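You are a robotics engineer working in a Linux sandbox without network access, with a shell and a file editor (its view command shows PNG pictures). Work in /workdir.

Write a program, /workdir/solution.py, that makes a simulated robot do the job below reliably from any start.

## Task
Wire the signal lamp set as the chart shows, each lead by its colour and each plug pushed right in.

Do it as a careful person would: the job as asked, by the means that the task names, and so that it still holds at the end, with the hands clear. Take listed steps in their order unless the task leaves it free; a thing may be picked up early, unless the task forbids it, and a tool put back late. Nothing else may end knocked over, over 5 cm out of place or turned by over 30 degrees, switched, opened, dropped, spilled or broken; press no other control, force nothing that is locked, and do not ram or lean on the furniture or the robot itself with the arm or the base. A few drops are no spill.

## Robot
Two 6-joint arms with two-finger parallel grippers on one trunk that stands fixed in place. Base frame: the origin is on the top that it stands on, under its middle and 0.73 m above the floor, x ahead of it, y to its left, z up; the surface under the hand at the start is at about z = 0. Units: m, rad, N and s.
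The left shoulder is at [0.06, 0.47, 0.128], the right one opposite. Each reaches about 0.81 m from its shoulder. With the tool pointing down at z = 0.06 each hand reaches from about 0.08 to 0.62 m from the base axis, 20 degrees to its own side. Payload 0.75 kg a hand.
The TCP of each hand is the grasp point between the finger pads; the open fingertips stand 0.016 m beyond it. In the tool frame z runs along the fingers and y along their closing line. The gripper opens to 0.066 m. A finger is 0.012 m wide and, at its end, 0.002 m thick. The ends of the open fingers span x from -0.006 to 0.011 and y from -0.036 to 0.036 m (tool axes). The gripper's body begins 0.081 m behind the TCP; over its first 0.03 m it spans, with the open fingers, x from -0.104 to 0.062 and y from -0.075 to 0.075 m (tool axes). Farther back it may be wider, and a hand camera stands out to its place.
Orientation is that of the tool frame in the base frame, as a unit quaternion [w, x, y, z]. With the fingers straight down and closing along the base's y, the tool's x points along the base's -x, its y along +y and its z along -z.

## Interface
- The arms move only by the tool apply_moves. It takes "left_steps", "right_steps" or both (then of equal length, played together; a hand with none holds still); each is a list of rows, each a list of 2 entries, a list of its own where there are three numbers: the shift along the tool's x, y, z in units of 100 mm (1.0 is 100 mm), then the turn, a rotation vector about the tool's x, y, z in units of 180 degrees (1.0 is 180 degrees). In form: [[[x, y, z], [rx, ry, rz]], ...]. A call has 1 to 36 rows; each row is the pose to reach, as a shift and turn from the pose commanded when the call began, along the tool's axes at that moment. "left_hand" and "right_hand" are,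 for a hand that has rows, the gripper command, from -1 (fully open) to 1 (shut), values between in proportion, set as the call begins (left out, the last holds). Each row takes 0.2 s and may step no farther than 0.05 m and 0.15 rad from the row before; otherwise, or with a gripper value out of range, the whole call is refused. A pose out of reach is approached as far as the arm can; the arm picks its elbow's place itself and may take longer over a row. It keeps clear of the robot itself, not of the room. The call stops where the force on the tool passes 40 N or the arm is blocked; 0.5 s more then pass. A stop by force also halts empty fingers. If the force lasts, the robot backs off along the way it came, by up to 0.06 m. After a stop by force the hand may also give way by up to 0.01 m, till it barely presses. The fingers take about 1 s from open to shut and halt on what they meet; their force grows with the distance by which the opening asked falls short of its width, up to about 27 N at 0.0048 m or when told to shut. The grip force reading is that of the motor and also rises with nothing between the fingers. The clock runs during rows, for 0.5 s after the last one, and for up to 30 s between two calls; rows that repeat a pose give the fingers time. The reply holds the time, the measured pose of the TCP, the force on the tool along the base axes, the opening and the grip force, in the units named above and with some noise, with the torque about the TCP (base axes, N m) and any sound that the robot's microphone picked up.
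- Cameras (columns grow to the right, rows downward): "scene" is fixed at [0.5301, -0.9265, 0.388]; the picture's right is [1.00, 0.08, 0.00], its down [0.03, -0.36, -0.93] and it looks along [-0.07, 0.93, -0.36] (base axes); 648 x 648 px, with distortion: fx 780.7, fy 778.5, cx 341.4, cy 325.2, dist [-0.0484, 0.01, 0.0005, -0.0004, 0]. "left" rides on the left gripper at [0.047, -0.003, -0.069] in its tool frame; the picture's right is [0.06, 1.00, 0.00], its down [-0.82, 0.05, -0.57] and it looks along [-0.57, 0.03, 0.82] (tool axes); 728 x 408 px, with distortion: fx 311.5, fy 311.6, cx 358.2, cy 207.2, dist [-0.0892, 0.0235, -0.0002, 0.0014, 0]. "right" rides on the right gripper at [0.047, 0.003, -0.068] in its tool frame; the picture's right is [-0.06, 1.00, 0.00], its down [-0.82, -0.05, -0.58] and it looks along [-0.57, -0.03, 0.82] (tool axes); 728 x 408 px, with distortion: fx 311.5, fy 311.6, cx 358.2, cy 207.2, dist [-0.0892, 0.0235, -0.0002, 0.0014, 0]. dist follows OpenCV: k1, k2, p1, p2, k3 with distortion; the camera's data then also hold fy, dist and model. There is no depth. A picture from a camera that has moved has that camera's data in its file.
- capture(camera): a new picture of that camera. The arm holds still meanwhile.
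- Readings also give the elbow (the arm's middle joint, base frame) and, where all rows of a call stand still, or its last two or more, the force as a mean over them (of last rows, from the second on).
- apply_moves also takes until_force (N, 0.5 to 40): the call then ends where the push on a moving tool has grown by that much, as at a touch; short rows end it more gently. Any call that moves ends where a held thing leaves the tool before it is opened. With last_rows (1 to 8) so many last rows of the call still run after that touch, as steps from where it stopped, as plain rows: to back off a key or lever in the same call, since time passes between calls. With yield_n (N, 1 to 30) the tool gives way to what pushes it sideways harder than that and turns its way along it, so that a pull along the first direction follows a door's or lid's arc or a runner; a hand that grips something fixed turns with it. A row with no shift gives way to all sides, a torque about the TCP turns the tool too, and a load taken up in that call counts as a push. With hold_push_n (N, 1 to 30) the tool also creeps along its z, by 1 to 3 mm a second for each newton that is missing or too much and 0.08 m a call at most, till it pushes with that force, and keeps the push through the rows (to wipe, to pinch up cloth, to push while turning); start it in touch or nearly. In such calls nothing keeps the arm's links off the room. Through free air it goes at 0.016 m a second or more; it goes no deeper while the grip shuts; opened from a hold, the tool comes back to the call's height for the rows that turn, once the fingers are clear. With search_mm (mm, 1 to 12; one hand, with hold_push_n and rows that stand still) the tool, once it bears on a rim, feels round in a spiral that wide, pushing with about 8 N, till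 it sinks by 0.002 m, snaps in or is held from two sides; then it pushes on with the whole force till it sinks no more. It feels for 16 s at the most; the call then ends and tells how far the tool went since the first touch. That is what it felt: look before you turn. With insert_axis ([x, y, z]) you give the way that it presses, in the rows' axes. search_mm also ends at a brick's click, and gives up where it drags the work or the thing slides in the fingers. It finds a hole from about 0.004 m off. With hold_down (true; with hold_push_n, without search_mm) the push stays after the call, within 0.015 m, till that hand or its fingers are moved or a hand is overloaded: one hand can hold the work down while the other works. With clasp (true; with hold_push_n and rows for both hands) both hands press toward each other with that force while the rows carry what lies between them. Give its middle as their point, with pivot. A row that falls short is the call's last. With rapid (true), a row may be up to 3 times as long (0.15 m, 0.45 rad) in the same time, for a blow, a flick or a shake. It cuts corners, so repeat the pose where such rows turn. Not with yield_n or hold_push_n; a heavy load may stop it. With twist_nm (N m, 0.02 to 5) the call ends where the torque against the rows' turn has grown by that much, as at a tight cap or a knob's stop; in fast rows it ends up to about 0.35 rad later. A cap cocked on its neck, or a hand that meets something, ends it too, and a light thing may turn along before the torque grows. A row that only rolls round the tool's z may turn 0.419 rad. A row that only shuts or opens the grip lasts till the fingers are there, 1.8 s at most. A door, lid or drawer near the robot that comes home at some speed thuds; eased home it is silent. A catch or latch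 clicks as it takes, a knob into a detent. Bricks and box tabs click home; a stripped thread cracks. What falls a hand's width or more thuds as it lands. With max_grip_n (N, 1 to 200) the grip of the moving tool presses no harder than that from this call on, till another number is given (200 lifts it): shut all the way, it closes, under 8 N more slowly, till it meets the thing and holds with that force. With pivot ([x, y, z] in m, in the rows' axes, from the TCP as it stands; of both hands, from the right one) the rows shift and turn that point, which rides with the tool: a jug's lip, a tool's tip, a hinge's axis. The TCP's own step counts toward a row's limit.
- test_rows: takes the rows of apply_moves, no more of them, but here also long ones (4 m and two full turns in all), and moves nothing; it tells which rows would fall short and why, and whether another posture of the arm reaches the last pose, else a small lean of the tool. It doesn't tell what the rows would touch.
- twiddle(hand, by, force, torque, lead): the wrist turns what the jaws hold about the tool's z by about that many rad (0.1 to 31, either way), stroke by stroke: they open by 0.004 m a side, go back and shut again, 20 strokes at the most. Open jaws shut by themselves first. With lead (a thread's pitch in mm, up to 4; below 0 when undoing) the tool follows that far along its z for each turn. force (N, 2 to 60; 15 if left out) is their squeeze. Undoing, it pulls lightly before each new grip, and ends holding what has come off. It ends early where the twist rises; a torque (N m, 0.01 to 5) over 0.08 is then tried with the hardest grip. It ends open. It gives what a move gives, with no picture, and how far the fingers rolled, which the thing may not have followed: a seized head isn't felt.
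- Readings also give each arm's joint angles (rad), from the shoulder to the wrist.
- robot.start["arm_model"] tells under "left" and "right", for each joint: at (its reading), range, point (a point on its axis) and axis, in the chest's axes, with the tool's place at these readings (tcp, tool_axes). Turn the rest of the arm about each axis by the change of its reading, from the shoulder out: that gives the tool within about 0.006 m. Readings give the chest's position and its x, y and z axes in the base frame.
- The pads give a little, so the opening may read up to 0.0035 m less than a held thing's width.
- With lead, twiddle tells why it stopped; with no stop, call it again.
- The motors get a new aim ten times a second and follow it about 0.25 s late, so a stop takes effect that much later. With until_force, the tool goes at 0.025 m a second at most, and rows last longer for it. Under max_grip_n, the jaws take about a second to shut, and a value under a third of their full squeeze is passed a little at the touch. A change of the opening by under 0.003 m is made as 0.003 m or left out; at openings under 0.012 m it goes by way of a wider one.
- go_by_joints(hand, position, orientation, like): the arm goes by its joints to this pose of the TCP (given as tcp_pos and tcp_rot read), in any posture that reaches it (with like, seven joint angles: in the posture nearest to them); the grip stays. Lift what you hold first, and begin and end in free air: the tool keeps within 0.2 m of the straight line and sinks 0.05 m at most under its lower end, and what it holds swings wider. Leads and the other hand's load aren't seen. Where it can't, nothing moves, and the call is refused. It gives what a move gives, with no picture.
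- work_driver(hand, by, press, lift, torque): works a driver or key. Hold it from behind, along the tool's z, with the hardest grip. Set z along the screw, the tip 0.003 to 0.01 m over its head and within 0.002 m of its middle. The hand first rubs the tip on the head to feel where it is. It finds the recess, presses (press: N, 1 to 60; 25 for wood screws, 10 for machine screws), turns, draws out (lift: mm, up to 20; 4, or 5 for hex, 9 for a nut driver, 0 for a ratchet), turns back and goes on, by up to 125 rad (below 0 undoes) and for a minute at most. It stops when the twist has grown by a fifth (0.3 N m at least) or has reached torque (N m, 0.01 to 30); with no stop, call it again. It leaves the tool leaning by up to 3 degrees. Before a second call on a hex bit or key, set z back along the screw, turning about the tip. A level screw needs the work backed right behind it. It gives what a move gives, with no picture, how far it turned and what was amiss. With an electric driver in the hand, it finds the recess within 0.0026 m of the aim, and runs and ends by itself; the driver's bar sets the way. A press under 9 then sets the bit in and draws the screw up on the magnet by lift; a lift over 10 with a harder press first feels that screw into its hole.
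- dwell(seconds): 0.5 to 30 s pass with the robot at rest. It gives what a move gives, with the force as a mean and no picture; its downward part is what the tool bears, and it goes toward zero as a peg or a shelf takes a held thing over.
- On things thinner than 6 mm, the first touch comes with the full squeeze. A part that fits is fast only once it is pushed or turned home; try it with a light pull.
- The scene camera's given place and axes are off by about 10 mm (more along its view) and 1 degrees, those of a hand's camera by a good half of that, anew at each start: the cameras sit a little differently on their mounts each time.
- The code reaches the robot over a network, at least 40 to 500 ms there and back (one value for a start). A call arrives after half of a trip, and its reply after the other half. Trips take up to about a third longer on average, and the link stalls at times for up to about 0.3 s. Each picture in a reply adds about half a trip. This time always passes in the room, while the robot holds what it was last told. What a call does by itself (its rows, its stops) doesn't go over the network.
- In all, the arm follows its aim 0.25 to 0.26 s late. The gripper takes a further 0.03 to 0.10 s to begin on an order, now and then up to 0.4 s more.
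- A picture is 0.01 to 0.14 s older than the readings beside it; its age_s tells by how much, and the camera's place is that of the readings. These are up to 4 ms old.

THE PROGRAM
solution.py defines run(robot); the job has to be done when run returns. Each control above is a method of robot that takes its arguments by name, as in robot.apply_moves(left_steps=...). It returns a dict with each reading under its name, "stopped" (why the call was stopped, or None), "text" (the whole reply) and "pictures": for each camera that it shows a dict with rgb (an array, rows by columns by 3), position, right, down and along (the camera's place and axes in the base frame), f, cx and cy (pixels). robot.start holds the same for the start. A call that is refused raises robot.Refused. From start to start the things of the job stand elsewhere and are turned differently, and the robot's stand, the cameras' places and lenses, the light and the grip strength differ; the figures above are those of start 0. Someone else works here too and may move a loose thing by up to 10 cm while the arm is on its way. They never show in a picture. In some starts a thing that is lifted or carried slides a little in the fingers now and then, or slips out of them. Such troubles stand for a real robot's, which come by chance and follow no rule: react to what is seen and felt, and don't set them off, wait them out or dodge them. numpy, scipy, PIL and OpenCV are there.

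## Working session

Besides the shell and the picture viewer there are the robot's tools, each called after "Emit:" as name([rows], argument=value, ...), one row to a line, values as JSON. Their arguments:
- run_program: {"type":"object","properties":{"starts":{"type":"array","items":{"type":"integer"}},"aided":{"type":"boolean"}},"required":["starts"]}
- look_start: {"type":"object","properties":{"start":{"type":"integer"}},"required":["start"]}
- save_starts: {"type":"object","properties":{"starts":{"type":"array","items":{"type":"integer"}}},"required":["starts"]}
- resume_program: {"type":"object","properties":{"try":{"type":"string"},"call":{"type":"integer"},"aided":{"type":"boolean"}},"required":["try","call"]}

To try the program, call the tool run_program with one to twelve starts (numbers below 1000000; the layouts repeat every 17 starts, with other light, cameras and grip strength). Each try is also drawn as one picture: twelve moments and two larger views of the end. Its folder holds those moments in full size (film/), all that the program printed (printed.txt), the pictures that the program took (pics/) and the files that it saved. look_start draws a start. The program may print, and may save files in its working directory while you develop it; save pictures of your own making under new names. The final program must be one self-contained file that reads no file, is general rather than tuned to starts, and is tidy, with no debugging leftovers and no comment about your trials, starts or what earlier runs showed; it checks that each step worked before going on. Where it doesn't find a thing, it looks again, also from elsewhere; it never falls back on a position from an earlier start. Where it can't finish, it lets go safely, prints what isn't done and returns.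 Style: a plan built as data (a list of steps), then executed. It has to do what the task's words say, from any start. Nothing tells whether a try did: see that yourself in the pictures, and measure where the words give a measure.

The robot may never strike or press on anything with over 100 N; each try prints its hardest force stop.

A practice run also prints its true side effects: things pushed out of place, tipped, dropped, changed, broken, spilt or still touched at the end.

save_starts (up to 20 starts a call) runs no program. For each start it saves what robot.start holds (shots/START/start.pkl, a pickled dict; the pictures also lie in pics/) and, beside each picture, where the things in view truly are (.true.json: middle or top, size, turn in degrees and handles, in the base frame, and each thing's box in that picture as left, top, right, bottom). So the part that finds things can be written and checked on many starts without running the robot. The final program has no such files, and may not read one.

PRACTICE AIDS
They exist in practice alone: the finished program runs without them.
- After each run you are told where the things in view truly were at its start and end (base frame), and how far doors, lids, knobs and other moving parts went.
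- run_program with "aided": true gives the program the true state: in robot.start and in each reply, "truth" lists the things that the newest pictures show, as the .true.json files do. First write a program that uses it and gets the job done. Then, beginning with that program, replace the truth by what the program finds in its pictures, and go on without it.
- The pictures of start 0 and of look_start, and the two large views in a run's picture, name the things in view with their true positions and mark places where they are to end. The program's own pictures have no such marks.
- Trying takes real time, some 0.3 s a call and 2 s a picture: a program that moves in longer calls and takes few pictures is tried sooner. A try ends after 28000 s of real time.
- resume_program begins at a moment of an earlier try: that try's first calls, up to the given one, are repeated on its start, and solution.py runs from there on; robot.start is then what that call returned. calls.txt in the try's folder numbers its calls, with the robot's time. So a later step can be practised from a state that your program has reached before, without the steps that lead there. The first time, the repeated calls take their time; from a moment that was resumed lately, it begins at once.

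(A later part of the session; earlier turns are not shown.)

View /workdir/v/b.png

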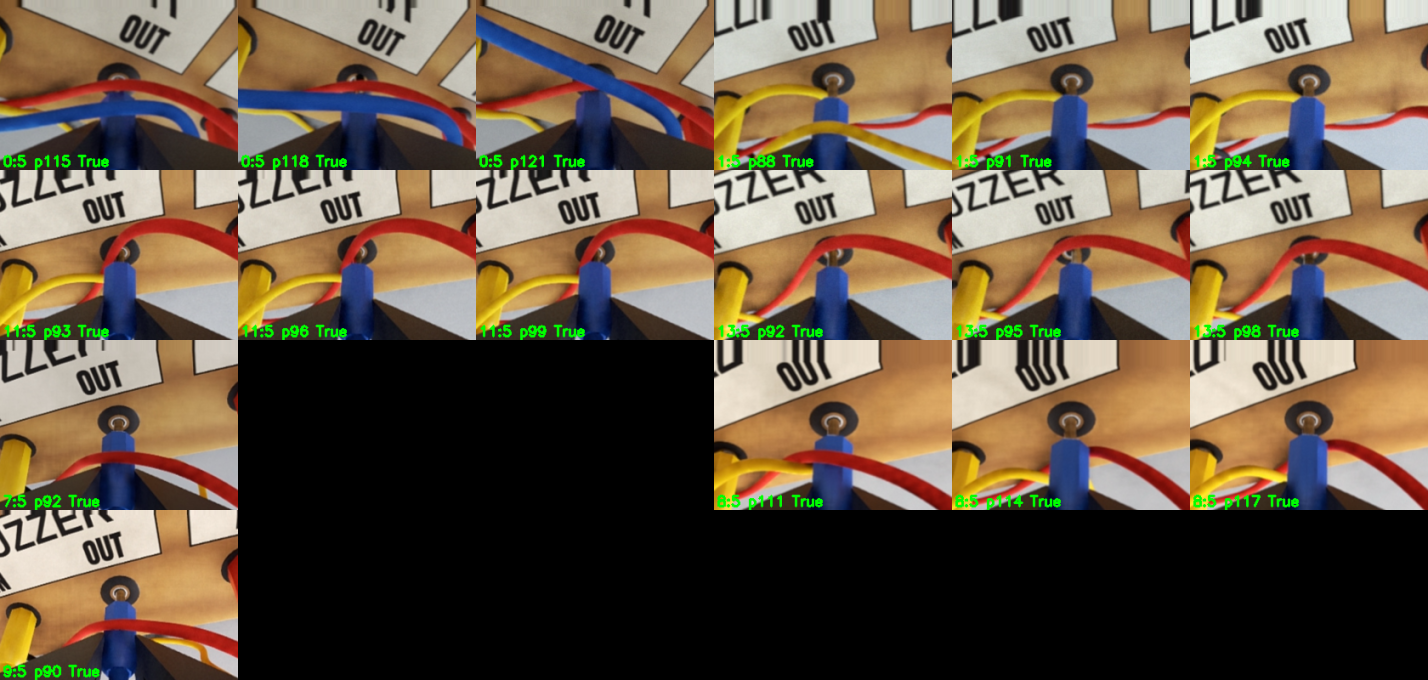

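View /workdir/v/a.png

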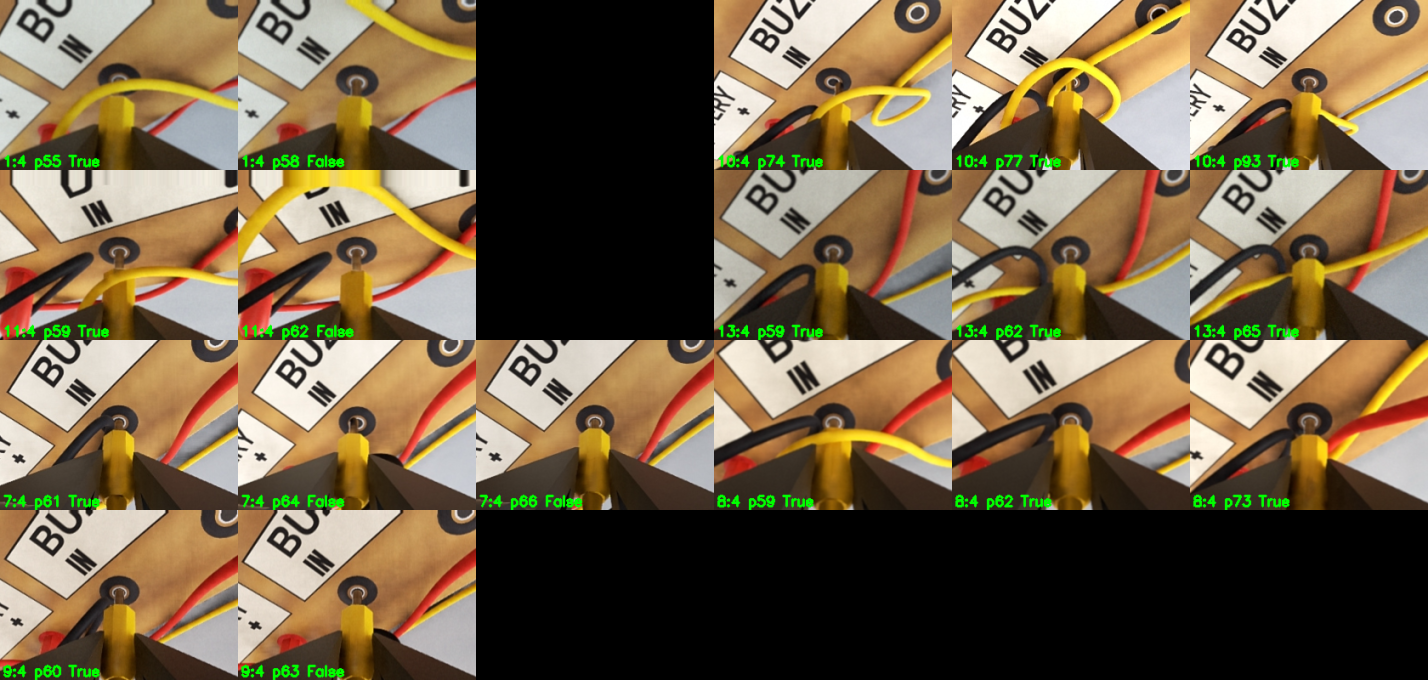

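```bash
cd /workdir && wc -l src/*.py
```

```text
  271 src/a_base.py
  219 src/b_see.py
  253 src/c_plug.py
  183 src/d_hand.py
  125 src/e_bench.py
  591 src/f_job.py
   92 src/x_log.py
    4 src/x_main.py
 1738 total
```

```bash
cd /workdir && cat src/f_job.py | head -420
```

```text
# ------------------------------------------------------------------ the job

FRONT, REAR = 0.0225, 0.04      # how far from its tip a plug is held to pass it on, and to plug it in
SLEEVE = 0.055                  # and to push it home, bearing on the end of its body
LANE = [0.05, 0.22], [0.16, 0.21]       # along the row of sockets, how far ahead the plugs are carried
UPRIGHT = 30                    # the fingers' angle to a plug that is ready to go in
ASIDE, NARROW = 0.032, 0.023    # openings round a plug
CORD = 0.36
SOCKET_NAMES = ("LAMP IN", "LAMP OUT", "BATTERY -", "BATTERY +", "BUZZER IN", "BUZZER OUT", "KEY IN", "KEY OUT")


def across(heading):
    """The closing line of a hand that leans toward a heading with its camera below."""
    return aim(heading, 0)[:, 1]


def second_hold(first):
    """How another hand can take a plug that is held in this way, clear of the first one's fingers, or None."""
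    options = []
    outward = unit(np.cross([0, 1, 0], FINGER[4] - FINGER[3]))
    for back, shallow in grid(np.arange(0, 0.0041, 0.001), [0, 0.001, 0.002]):
        held = gripped(REAR + back, UPRIGHT, 0.0005 - shallow)
        gap = np.min((carry(holding(first, [0, -1, 0], held), FINGER[2:4]) - FINGER[3]) @ outward)
        if gap > 0.0045:
            options.append((back + 2 * shallow + 3 * max(0.0075 - gap, 0), held))
    return cheapest(options)


class Job:
    def __init__(self, robot):
        self.robot = robot
        self.hands = [Hand(robot, "left"), Hand(robot, "right")]
        self.bench = Bench(self.hands)
        self.wiring = None                                  # each socket's colour
        self.lying = {colour: [] for colour in COLOURS}     # loose plugs, as last seen
        self.home = set()                                   # sockets whose plug has snapped in
        self.mistaken = []                                  # places where a plug seemed to lie, but didn't
        self.scene_frame = None                             # the scene camera's true pose

    def other(self, hand):
        return self.hands[1 - self.hands.index(hand)]

    def holder(self):
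        return next((hand for hand in self.hands if hand.held), None)

    def scene(self):
        return View(self.robot.capture(camera="scene")["pictures"]["scene"], self.scene_frame)

    def park(self, hand):
        rest = pose([0.42, 0.42 * hand.sign, 0.22], aim(0, 10))
        if np.linalg.norm(hand.tool[:3, 3] - rest[:3, 3]) > 0.04:
            hand.travel(rest)

    # --- looking round

    def viewpoint(self, hand, point, distance):
        """A pose from which the hand's camera sees a point beside its fingertips, or None."""
        options = []
        toward = heading_of(point - hand.linkage.shoulder)
        sight = hand.mount[:3, 3] + distance * unit([-0.25, 0, 1])
        for heading, tilt in grid([0, toward], np.arange(-10, 41, 5)):
            tool = put(sight, point, aim(heading, tilt))
            options.append((abs(tilt) + 0.1 * abs(heading) + self.bench.strain(hand, tool, OPEN), tool))
        return cheapest(options)

    def overlook(self, hand):
        """Finds the set anew from above with one hand's camera."""
        for x, y, tilt in ((0.39, 0.16, 8), (0.44, 0.14, 18), (0.36, 0.2, -2), (0.42, 0.05, 22), (0.48, 0.2, 0)):
            hand.travel(hand.linkage.drawn_in(pose([x, y * hand.sign, 0.24], aim(-10 * hand.sign, tilt))))
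            if self.bench.observe(hand, hand.look(learn_mount=hand.width > 0.06), widely=True):
                return
        raise Trouble(f"the {hand.side} hand's camera does not find the set")

    def find_set(self):
        for hand in self.hands:
            self.park(hand)
        for hand in self.hands:
            self.overlook(hand)
            for y, z, heading, tilt in ((0.2, 0.15, 85, 10), (0.13, 0.13, 50, 28)):
                place = carry(self.bench.set, [0.06, y * hand.sign, z])
                hand.travel(hand.linkage.drawn_in(pose(place, aim(-heading * hand.sign, tilt))))
                self.bench.observe(hand, hand.look(learn_mount=True))
            self.park(hand)
        self.bench.shifted = False

    def align(self, view):
        """Puts the scene camera's pose right by its view of the set."""
        frames = slid(self.bench.set, span(0.08, 0.01), span(0.125, 0.0125), span(0.07, 0.07))
        sighting = find_face(view, SET_FACE, frames)
        if sighting:
            self.scene_frame = view.frame = self.bench.set @ inverse(sighting.frame) @ view.frame
        return view

    def chart_views(self):
        yield self.align(self.scene())
        yield View(self.robot.start["pictures"]["scene"], self.scene_frame)
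        for x, y, z, heading, tilt in ((0.42, 0.22, 0.22, 130, 75), (0.48, 0.28, 0.16, 110, 75), (0.42, 0.28, 0.28, 110, 60)):
            for hand in self.hands:
                hand.move(pose([x, y * hand.sign, z], aim(-heading * hand.sign, tilt)))
                view = hand.look()
                self.park(hand)
                yield view

    def read_chart(self):
        """Reads each socket's colour off the chart, from as many views as that takes."""
        behind = self.bench.set @ pose([-0.16, 0, 0])
        frames = slid(behind, span(0.12, 0.015), span(0.27, 0.015), span(0.35, 0.07))
        dots = [None] * len(SOCKETS)
        for view in self.chart_views():
            sighting = find_face(view, CHART_FACE, frames, tries=6)
            if sighting:
                dots = [new or old for new, old in zip(read_dots(view, sighting.frame), dots)]
            if all(dots.count(colour) == 2 for colour in COLOURS):
                self.wiring, self.bench.chart = dots, sighting.frame
                return
        raise Trouble("the chart could not be read")

    def lying_about(self, view, find, colour, radius):
        """What a finder sees of a lead, lying on the board or on the set; the clearest first."""
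        for index in self.bench.filled:
            hide_plug(view, self.bench.seated(index))
        for x, y, half_x, half_y, top in BLOCKS[:4]:
            view.hide(carry(self.bench.set, grid([x - half_x, x + half_x], [y - half_y, y + half_y], [SET_Z, top])))
        found = []
        for top in (BOARD_Z, SET_Z):
            for part in find(view, colour, top + radius):
                place = carry(inverse(self.bench.set), part.middle)
                on_set, off_board = outside(place, [[0, 0]], SET_HALF) < 0, outside(place, [BOARD_MIDDLE], BOARD_HALF)
                mistakes = sum(np.linalg.norm(part.middle - other) < 0.02 for other in self.mistaken)
                part.score -= 0.08 * on_set + 0.1 * (off_board > 0) + 0.15 * mistakes
                if on_set == (top == SET_Z) and off_board < 0.12 and place[0] < 0.3:
                    found.append(part)
        return sorted(found, key=lambda part: -part.score)

    def loose_plugs(self, view, colour):
        loose = 2 - list(self.bench.filled.values()).count(colour)
        return self.lying_about(view, find_plugs, colour, BODY_RADIUS)[:loose] if loose else []

    def board_views(self, likely):
        """Views of the board from above, of some likely places first."""
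        rest = [carry(self.bench.set, [x, y * side, BOARD_Z])
                for x, y in ((0.14, 0.3), (0.13, 0.09), (0.0, 0.3), (0.02, 0.1)) for side in (1, -1)]
        for place in likely + rest:
            hand = self.hands[int(place[1] < 0)]
            tool = self.viewpoint(hand, place, 0.27)
            if tool is not None:
                self.park(self.other(hand))
                hand.travel(tool, width=OPEN)
                view = hand.look()
                self.bench.observe(hand, view)
                yield view

    def seek(self, colour):
        """Looks over the board, where the lead was last seen first, till a loose plug shows."""
        view, before = self.scene(), self.lying[colour]
        self.lying = {each: self.loose_plugs(view, each) for each in COLOURS}
        best = []
        for number, view in enumerate(self.board_views([plug.middle for plug in self.lying[colour] + before])):
            best = max(self.loose_plugs(view, colour), best, key=lambda plugs: plugs[0].score if plugs else 0)
            if best and best[0].score > 0.72 - 0.03 * number:
                break
        self.lying[colour] = [plug for plug in best if plug.score > max(best[0].score - 0.2, 0.45)]

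    # --- choosing poses

    def plugging(self, hand, socket, held):
        """The cost and closing line with which a hand best pushes a held plug into a socket."""
        options = []
        for heading in np.arange(20, 96, 7.5):
            line = self.bench.set[:3, :3] @ across(-heading * hand.sign)
            home, over = (holding(self.bench.seated(socket, gap), line, held) for gap in (-PIN, 0.02))
            cost = self.bench.strain(hand, home, 0.02, socket) + self.bench.strain(hand, over, 0.012, socket)
            hidden = socket + hand.sign in self.bench.filled or socket + 2 * hand.sign in self.bench.filled
            options.append((cost + 0.1 * abs(heading - 57) + 0.6 * hidden * max(heading - 50, 0), line))
        return min(options, key=lambda option: option[0])

    def suits(self, hand, socket):
        """Whether a hand gets at a socket with ease, or at least as well as the other."""
        own, others = (self.plugging(each, socket, gripped(REAR, UPRIGHT))[0] for each in (hand, self.other(hand)))
        return own <= max(others, 8)

    def picking(self, hand, plug, from_tip, wish):
        """The cost and pose with which a hand best takes a lying plug, near a wished angle."""
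        options = []
        for angle, lean, skew in grid(np.arange(55, 116, 5), span(24, 8), span(16, 8)):
            axis = turn(np.radians(skew) * UP) @ unit(plug.axis * LEVEL)
            line = turn(np.radians(lean) * axis) @ np.cross(axis, UP)
            taken = Plug(plug.at(from_tip) + (from_tip - BODY_MIDDLE) * axis, axis)
            options.append((0.4 * abs(angle - wish) + 0.025 * lean ** 2 + 0.06 * skew ** 2,
                            holding(taken, line, gripped(from_tip, angle))))
        return thriftiest(options, lambda tool: self.bench.strain(hand, tool, ASIDE))

    def tether(self, colour, point):
        """A cost for taking a plug to a point while the lead's other end is plugged in."""
        spans = [np.linalg.norm(self.bench.seated(index).at(PLUG_END) - point)
                 for index, filled in self.bench.filled.items() if filled == colour]
        return 0.01 * max(1000 * (max(spans, default=0) - 0.68 * CORD), 0) ** 2

    # --- the steps for one plug

    def check_grip(self, hand, colour):
        """Looks at the plug in the fingers and at the set. Tells whether the set was seen."""
        view = hand.look()
        hand.held = hand.find_held(view, colour)
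        return self.bench.observe(hand, view)

    def pinch(self, hand, tool, ground, force=200):
        """Comes down round a lying thing and closes the fingers with their tips on the ground."""
        hand.move(pose(0.02 * UP) @ tool, step=0.012)
        hand.settle(PAD, carry(tool, PAD) + 0.012 * UP, 0.002, tries=2)
        lowest = carry(tool, gripper_hull(NARROW)[:4])[:, 2].min()
        hand.move(pose((ground - lowest) * UP) @ tool, step=0.005, width=NARROW, touching=True)
        hand.shove(PAD, carry(tool, PAD), 3)
        hand.grip(0, force)

    def fetch(self, colour, socket):
        """Takes a lead lightly by its cord and draws it out onto the open board."""
        bench, likely = self.bench, [plug.middle for plug in self.lying[colour]]
        end = (likely + [bench.socket(socket)])[0]
        for view in self.board_views(likely):
            options = [(400 * abs(np.linalg.norm(piece.middle - end) - 0.06) - 60 * piece.score,
                        (hand, Plug(piece.middle, piece.axis * np.sign(piece.axis @ (piece.middle - hand.linkage.shoulder)))))
                       for piece in self.lying_about(view, find_cords, colour, CORD_RADIUS)[:20] for hand in self.hands
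                       if np.linalg.norm(piece.middle - hand.linkage.shoulder) < 0.74]
            choice = thriftiest(options, lambda choice: self.picking(*choice, BODY_MIDDLE, 70)[0])[1]
            if choice is not None:
                break
        else:
            raise Trouble(f"no part of the {colour} lead can be taken")
        hand, piece = choice
        self.mistaken.append(piece.middle)
        tool = self.picking(hand, piece, BODY_MIDDLE, 70)[1]
        self.park(self.other(hand))
        hand.travel(hand.raised(tool, piece.middle[2] + 0.05), width=ASIDE)
        self.pinch(hand, tool, piece.middle[2] - CORD_RADIUS, force=2.5)
        taken, end = carry(inverse(bench.set), [piece.middle, end])
        way = ([0.16, 0.28 * hand.sign, 0] - end) * LEVEL
        goal = np.clip(taken + unit(way) * np.clip(np.linalg.norm(way), 0.1, 0.18), [0.12, -0.38, 0], [0.22, 0.38, 1])
        hand.move(hand.raised(hand.tool, taken[2] + 0.025),
                  hand.leaned(put(PAD, carry(bench.set, goal + 0.025 * UP), tool[:3, :3])), step=0.012)
        hand.grip(ASIDE)
        hand.move(hand.raised(hand.tool, 0.12))

    def choose_plug(self, colour, socket):
        """The hand, plug and hold for a socket. A plug that is hidden or lies badly is drawn out first."""
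        for most in (50, 70, 100, 200):
            self.seek(colour)
            options = []
            for hand in self.hands:
                from_tip, wish, extra = (REAR, 55, 0) if self.suits(hand, socket) else (FRONT, 80, 25)
                for plug in self.lying[colour]:
                    cost, tool = self.picking(hand, plug, from_tip, wish)
                    if cost < most:
                        nearness = 300 * np.linalg.norm(plug.middle - self.bench.socket(socket))
                        options.append((cost + extra + nearness, (hand, plug, from_tip, tool)))
            if options:
                return cheapest(options)
            self.fetch(colour, socket)
        raise Trouble(f"no hand can take the {colour} plug")

    def pick(self, colour, socket):
        if self.holder() or socket in self.bench.filled:
            return
        hand, plug, from_tip, tool = self.choose_plug(colour, socket)
        self.park(self.other(hand))
        hand.travel(hand.linkage.drawn_in(pose(0.02 * UP) @ tool @ pose([0, 0, -0.04])), width=ASIDE)
        near = [(np.linalg.norm(seen.middle - plug.middle), seen) for seen in self.loose_plugs(hand.look(), colour)
                if angle_between(seen.axis, plug.axis) < 25]
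        seen = cheapest(option for option in near if option[0] < 0.025)
        if seen is None:
            self.mistaken.append(plug.middle)
            raise Trouble(f"the {colour} plug is not where it was seen")
        self.lying[colour].remove(plug)
        tool, plug = pose(seen.at(from_tip) - plug.at(from_tip)) @ tool, seen
        self.pinch(hand, tool, plug.middle[2] - BODY_RADIUS)
        if not hand.has_body:
            hand.grip(ASIDE)
            raise Trouble(f"the fingers missed the {colour} plug")
        hand.held = gripped(from_tip, plug.moved(inverse(hand.tool)).angle)
        hand.move(hand.raised(hand.tool, plug.middle[2] + 0.07))
        self.check_grip(hand, colour)

    def free_spot(self, hand, colour, poses):
        """The best place and heading on the board for a hand to work at; poses gives what it needs."""
        options = []
        here = carry(hand.tool, PAD)
        for x, y in grid(np.arange(0.11, 0.24, 0.03), np.arange(0.08, 0.41, 0.04) * hand.sign):
            spot = carry(self.bench.set, [x, y, BOARD_Z])
            crowd = min((np.linalg.norm(plug.middle - spot) for plugs in self.lying.values() for plug in plugs), default=1)
            cost = 30 * np.linalg.norm(spot - here) + 1000 * max(0.055 - crowd, 0) + self.tether(colour, spot + 0.1 * UP)
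            options += [(cost + 0.05 * abs(heading - 60), (spot, -heading * hand.sign)) for heading in range(-75, 106, 15)]
        choice = thriftiest(options, lambda choice: sum(self.bench.strain(hand, tool, 0.02) for tool in poses(*choice)))[1]
        if choice is None:
            raise Trouble("there is no free place on the board")
        return poses(*choice)

    def swing(self, hand, colour):
        """Stands the plug on its pin and swings the hand up round it, holding it lightly."""
        def poses(spot, heading):
            axis = aim(heading, np.clip(64 - hand.held.angle, -6, 4))[:, 2]
            return [holding(Plug(spot - BODY_MIDDLE * axis, axis), across(heading), held)
                    for held in (hand.held, gripped(hand.held.from_tip(PAD), UPRIGHT))]

        tool = self.free_spot(hand, colour, poses)[0]
        hand.travel(pose(0.025 * UP) @ tool, height=0.12)
        hand.move(pose(0.002 * UP) @ tool, step=0.008)
        hand.bear_down(4, [hand.command] * 8, width=0, max_grip_n=10)
        standing, whole = hand.held.moved(hand.tool), np.radians(hand.held.angle - UPRIGHT + 5)
        for _ in range(3):
            first = hand.command
            hand.bear_down(5, [nudge([0, 0, 0, *first[:3, 1] * whole * k / 18], carry(first, PAD)) @ first
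                               for k in range(1, 7)])
        hand.grip(0)
        hand.held = gripped(hand.held.from_tip(PAD) - 0.002, standing.moved(inverse(hand.tool)).angle)
        hand.move(hand.raised(hand.tool, 0.09))
        self.check_grip(hand, colour)

    def lay_down(self, hand, colour):
        def poses(spot, heading):
            lying = Plug(spot + (BODY_RADIUS + 0.004) * UP, aim(heading, 90)[:, 2])
            return [holding(lying, -across(heading), gripped(BODY_MIDDLE, np.clip(hand.held.angle, 55, 110)))]

        tool = self.free_spot(hand, colour, poses)[0]
        lowest = min(carry(tool, hand.held.at(place))[2] for place in (0, PLUG_END))
        tool[2, 3] += max(BOARD_Z + 0.006 - lowest, 0)
        hand.travel(pose(0.025 * UP) @ tool)
        hand.move(tool, step=0.006, touching=True)
        self.lying[colour].append(hand.held.moved(hand.tool))
        hand.let_go(ASIDE)
        hand.move(hand.raised(hand.tool, 0.1))

    def bring(self, hand, colour, tool):
        """Carries a plug along the front of the board, which keeps its cord ahead of the sockets."""
        first, last = (carry(inverse(self.bench.set) @ each, PAD)[1] for each in (hand.tool, tool))
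        stops = [hand.raised(hand.tool, 0.1)]
        for share in np.linspace(0, 1, int(abs(first - last) / 0.08) + 1, endpoint=False):
            y = first + share * (last - first)
            place = carry(self.bench.set, [np.interp(abs(y), *LANE), y, 0.12])
            between = hand.linkage.between(hand.tool, tool, share)
            q = hand.linkage.joints(hand.leaned(put(PAD, place, between[:3, :3])))
            if self.tether(colour, place) < 1:
                stops.append(hand.linkage.tool([*q[:5], hand.linkage.joints(between)[5]]))
        hand.move(*(stop for stop in stops if hand.slack(stop) > 0), tool)

    def meeting(self, giver, taker, colour, socket, wanted):
        """The giver's pose for a handover ahead of the set, the taker coming from the plug's other side."""
        options = []
        ahead = carry(self.bench.set, SOCKETS[socket] + [0.11, 0, 0.07])
        for x, y, z, heading, tilt, lean in grid(np.arange(0.42, 0.61, 0.02), span(0.12, 0.03), [0.12, 0.15, 0.18],
                                                 [75, 90, 105], [35, 45, 55], [0, 15, 30]):
            place = np.array([x, y, z])
            cost = (np.abs(place - ahead) @ [150, 40, 50] + 0.1 * abs(tilt - 40) + 0.1 * lean
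                    + self.tether(colour, place + 0.02 * UP))
            options.append((cost, put(PAD, place, turn([0, -np.radians(lean), 0]) @ aim(-heading * taker.sign, tilt))))

        def giving(taking):
            return holding(wanted.moved(taking), -taking[:3, 1], giver.held)

        def strain(taking):
            backed = giving(taking) @ pose([0, 0, -0.045])
            return self.bench.strain(taker, taking, 0.045) + max(self.bench.strain(giver, giving(taking), 0.04),
                                                                 self.bench.strain(giver, backed, 0.04))

        taking = thriftiest(options, strain)[1]
        return None if taking is None else giving(taking)

    def hand_over(self, giver, taker, colour, socket):
        """Passes the plug to the other hand. Tells whether that could be done."""
        def taking(back):
            return holding(giver.held.moved(giver.tool), -giver.tool[:3, 1], wanted) @ pose([0, 0, -back])

        wanted = second_hold(giver.held)
        giving = wanted and self.meeting(giver, taker, colour, socket, wanted)
        if giving is None:
            return False
        self.park(taker)
        self.bring(giver, colour, giving)
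        way = [taker.linkage.drawn_in(taking(0.12))]
        for _ in range(2):
            self.check_grip(giver, colour)
            wanted = second_hold(giver.held) or wanted
            taker.move(*way, taking(0.04), width=0.045)
            self.bench.observe(taker, taker.look())
            taker.move(taking(0.008), step=0.012)
            taker.settle(PAD, carry(taking(0), PAD), 0.0017, tries=4)
            taker.grip(0)
            if taker.has_body:
                break
            taker.grip(0.045)
            way = []
        else:
            taker.move(taker.linkage.drawn_in(taking(0.12)))
            self.park(taker)
            return False
        passed = giver.held.moved(inverse(taker.tool) @ giver.tool)
        taker.held = gripped(passed.from_tip(PAD), passed.angle)
        giver.let_go(0.04)
        backed = giver.tool @ pose([0, 0, -0.04])
        giver.move(backed, giver.raised(backed @ pose([0, 0, -0.06]), 0.17))
        self.park(giver)
        self.check_grip(taker, colour)
        return True

    def make_upright(self, colour, socket):
        """Gets the plug into the hand that is to plug it in, held by its rear and nearly along the fingers."""
        if socket in self.bench.filled:
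            return
        for _ in range(7):
            hand = self.holder()
            suits = self.suits(hand, socket)
            usable = suits and 0.027 < hand.held.from_tip(PAD) < 0.048 and 8 < hand.held.angle < 78
            if usable and hand.held.angle > UPRIGHT + 11:
                self.swing(hand, colour)
            elif usable and np.isfinite(self.plugging(hand, socket, hand.held)[0]):
                return
            elif suits or not self.hand_over(hand, self.other(hand), colour, socket):
                self.lay_down(hand, colour)
                self.pick(colour, socket)
```

```bash
cd /workdir && sed -n 420,600p src/f_job.py
```

```text
                self.pick(colour, socket)
        raise Trouble("the plug sits badly in the fingers")

    def enter(self, hand, colour, socket, line, looks):
        """Lowers the pin into the socket's mouth. Tells whether it went in, and whether a cord lies by it.

        The hand comes in on a slant, so that no joint has to turn back against its friction.
        """
        bench = self.bench
        inward = unit((hand.linkage.shoulder - bench.socket(socket)) * LEVEL)
        slant = UP + 0.35 * inward + 0.35 * hand.sign * np.cross(inward, UP)
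        for away in looks:
            hand.move(pose(away * slant) @ holding(bench.seated(socket, 0.002), line, hand.held), step=0.01)
            if not self.check_grip(hand, colour) or bench.shifted:
                raise Trouble("the set is not where it was")
        held, tip, mouth = hand.held, hand.held.at(0), bench.socket(socket)
        hand.shift(tip, mouth + 0.002 * UP + 0.004 * slant)
        hand.settle(tip, mouth + 0.002 * UP, 0.0012, tries=2)
        if np.linalg.norm(carry(hand.tool, tip) - mouth) > 0.009:
            raise Trouble("the way to the socket is blocked")
        for push in (2, 2, 4, 6):
            if carry(hand.tool, tip)[2] > SET_Z - 0.0035:
                hand.shove(tip, mouth, push)
        view = hand.look()
        seen = carry(hand.tool, hand.find_held(view, colour).at(0))
        bench.observe(hand, view)
        entered = carry(hand.tool, tip)[2] < SET_Z - 0.0025 and np.linalg.norm((seen - mouth) * LEVEL) < 0.005
        return entered, cord_near_pin(view, hand.tool @ held.frame([0, 1, 0]), bench.socket(socket))

    def press_in(self, hand, socket, pushes):
        """Pushes the plug straight down, harder each time, till it snaps home or the fingers slide."""
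        from_tip, snaps = hand.held.from_tip(PAD), hand.snaps
        point = hand.held.at(from_tip)
        outward = unit((self.bench.socket(socket) - hand.linkage.shoulder) * LEVEL)
        for push, sway in zip(pushes, (0, 0, 0, 0, -1, 1, 0, -1.5, 1.5, 0)):
            hand.shove(point, self.bench.socket(socket) + 0.001 * sway * outward, push)
            if hand.snaps > snaps:
                self.home.add(socket)
            if socket in self.home or carry(hand.tool, point)[2] < self.bench.seated(socket).at(from_tip)[2] - 0.003:
                break
        hand.let_up()
        self.bench.loosen(0.001)

    def plug_in(self, colour, socket):
        """Comes in low from the front and puts the plug in far enough for it to stand.

        Where a cord lies by the pin, the plug is lifted out over it and comes down behind it.
        """
        hand, bench = self.holder(), self.bench
        if socket in bench.filled:
            return
        self.park(self.other(hand))
        if bench.shifted:
            self.overlook(hand)
        line = self.plugging(hand, socket, hand.held)[1]

        def over(ahead, gap):
            return hand.leaned(pose(ahead * bench.set[:3, 0]) @ holding(bench.seated(socket, gap), line, hand.held))

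        self.bring(hand, colour, over(0.08, 0.02))
        looks, lifts = (0.018, 0.009), [0.08, 0.1]
        for _ in range(8):
            entered, corded = self.enter(hand, colour, socket, line, looks)
            if entered and not (corded and lifts):
                break
            hand.shift(hand.held.at(0), bench.socket(socket) + 0.012 * UP)
            looks = (0.009,)
            if corded and lifts:
                hand.move(over(0, lifts[0]), over(-0.02, lifts.pop(0)), over(-0.02, 0.025), step=0.015)
                looks = (0.018, 0.009)
        else:
            raise Trouble("the pin did not find the socket")
        bench.filled[socket] = colour
        self.press_in(hand, socket, (7, 9, 11, 13))
        hand.let_go(0.02)

    def push_home(self, colour, socket):
        """Takes the standing plug by its sleeve, which bears a harder push than its smooth body does."""
        bench = self.bench
        sleeve = bench.seated(socket, -0.0115).at(SLEEVE)
        hand = min(self.hands, key=lambda hand: np.linalg.norm(carry(hand.tool, PAD) - sleeve))
        if socket not in self.home:
            if np.linalg.norm(carry(hand.tool, PAD) - sleeve) > 0.05:
                hand = self.return_to(colour, socket)
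            hand.settle(PAD, bench.seated(socket, -0.0115).at(SLEEVE), 0.002, tries=2)
            hand.grip(0)
            if hand.width < 0.003:
                raise Trouble("the fingers missed the standing plug")
            hand.held = bench.seated(socket, -0.0115).moved(inverse(hand.tool))
            self.press_in(hand, socket, (13, 17, 20, 23, 24, 25, 27, 27, 27, 30))
            hand.let_go(0.024)
        hand.move(hand.tool @ pose([0, 0, -0.06]))
        if socket not in self.home:
            raise Trouble("the plug did not snap home")
        self.park(hand)

    def return_to(self, colour, socket):
        """Brings a hand back over a socket where a plug was left standing, and makes sure that it does."""
        bench, held = self.bench, gripped(SLEEVE, UPRIGHT)
        hand = min(self.hands, key=lambda hand: self.plugging(hand, socket, held)[0])
        self.park(self.other(hand))
        hand.travel(holding(bench.seated(socket, 0.008), self.plugging(hand, socket, held)[1], held), width=ASIDE)
        if not stands(hand.look(), colour, bench.socket(socket)):
            del bench.filled[socket]
            raise Trouble("the plug does not stand in the socket")
        return hand

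    def recover(self):
        """After trouble: lifts the hands, opens the empty ones and finds the set anew."""
        for hand in self.hands:
            if hand.held and any(np.linalg.norm(hand.held.moved(hand.tool).at(0) - self.bench.seated(socket).at(0)) < PIN
                                 for socket in self.bench.filled):
                hand.held = None
            if not hand.held and hand.width < 0.02:
                hand.grip(0.024)
            hand.move(hand.raised(hand.tool, 0.12))
            if not hand.held:
                self.park(hand)
        if self.wiring:
            self.overlook(self.holder() or self.hands[0])

    def finish(self, colour):
        """Lays down what is still held and takes the hands away."""
        if self.holder():
            self.lay_down(self.holder(), colour)
        for hand in self.hands:
            self.park(hand)


# ----------------------------------------------------------------- the plan

Step = namedtuple("Step", "aim actions arguments tries")

SURVEY = [Step("find the set", ["find_set"], (), 2),
          Step("read the chart", ["read_chart"], (), 2)]


def wiring_plan(wiring):
    """Lead by lead and from the middle of the row outward; a long lead comes last, outer end first."""
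    plan = []
    leads = [sorted((socket for socket, each in enumerate(wiring) if each == colour), key=lambda s: abs(s - 3.5))
             for colour in COLOURS]
    for long in (False, True):
        for inner, outer in leads:
            if (abs(inner - outer) > 4) == long:
                plan += [Step(f"put the {wiring[socket]} plug into {SOCKET_NAMES[socket]}",
                              ["pick", "make_upright", "plug_in", "push_home"], (wiring[socket], socket), 6)
                         for socket in ((outer, inner) if long else (inner, outer))]
    return plan


def execute(job, step):
    """Carries out a step, beginning it anew after trouble. Tells whether it was done."""
    for attempt in range(step.tries):
        try:
            if attempt:
                job.recover()
            for action in step.actions:
                getattr(job, action)(*step.arguments)
            return True
        except (Trouble, job.robot.Refused) as trouble:
            print(f"Trying to {step.aim}: {trouble}")
    return False


def run(robot):
    job = Job(robot)
    if all(execute(job, step) for step in SURVEY):
        for step in wiring_plan(job.wiring):
            if not execute(job, step):
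                print(f"NOT DONE: {step.aim}")
                job.finish(step.arguments[0])
```

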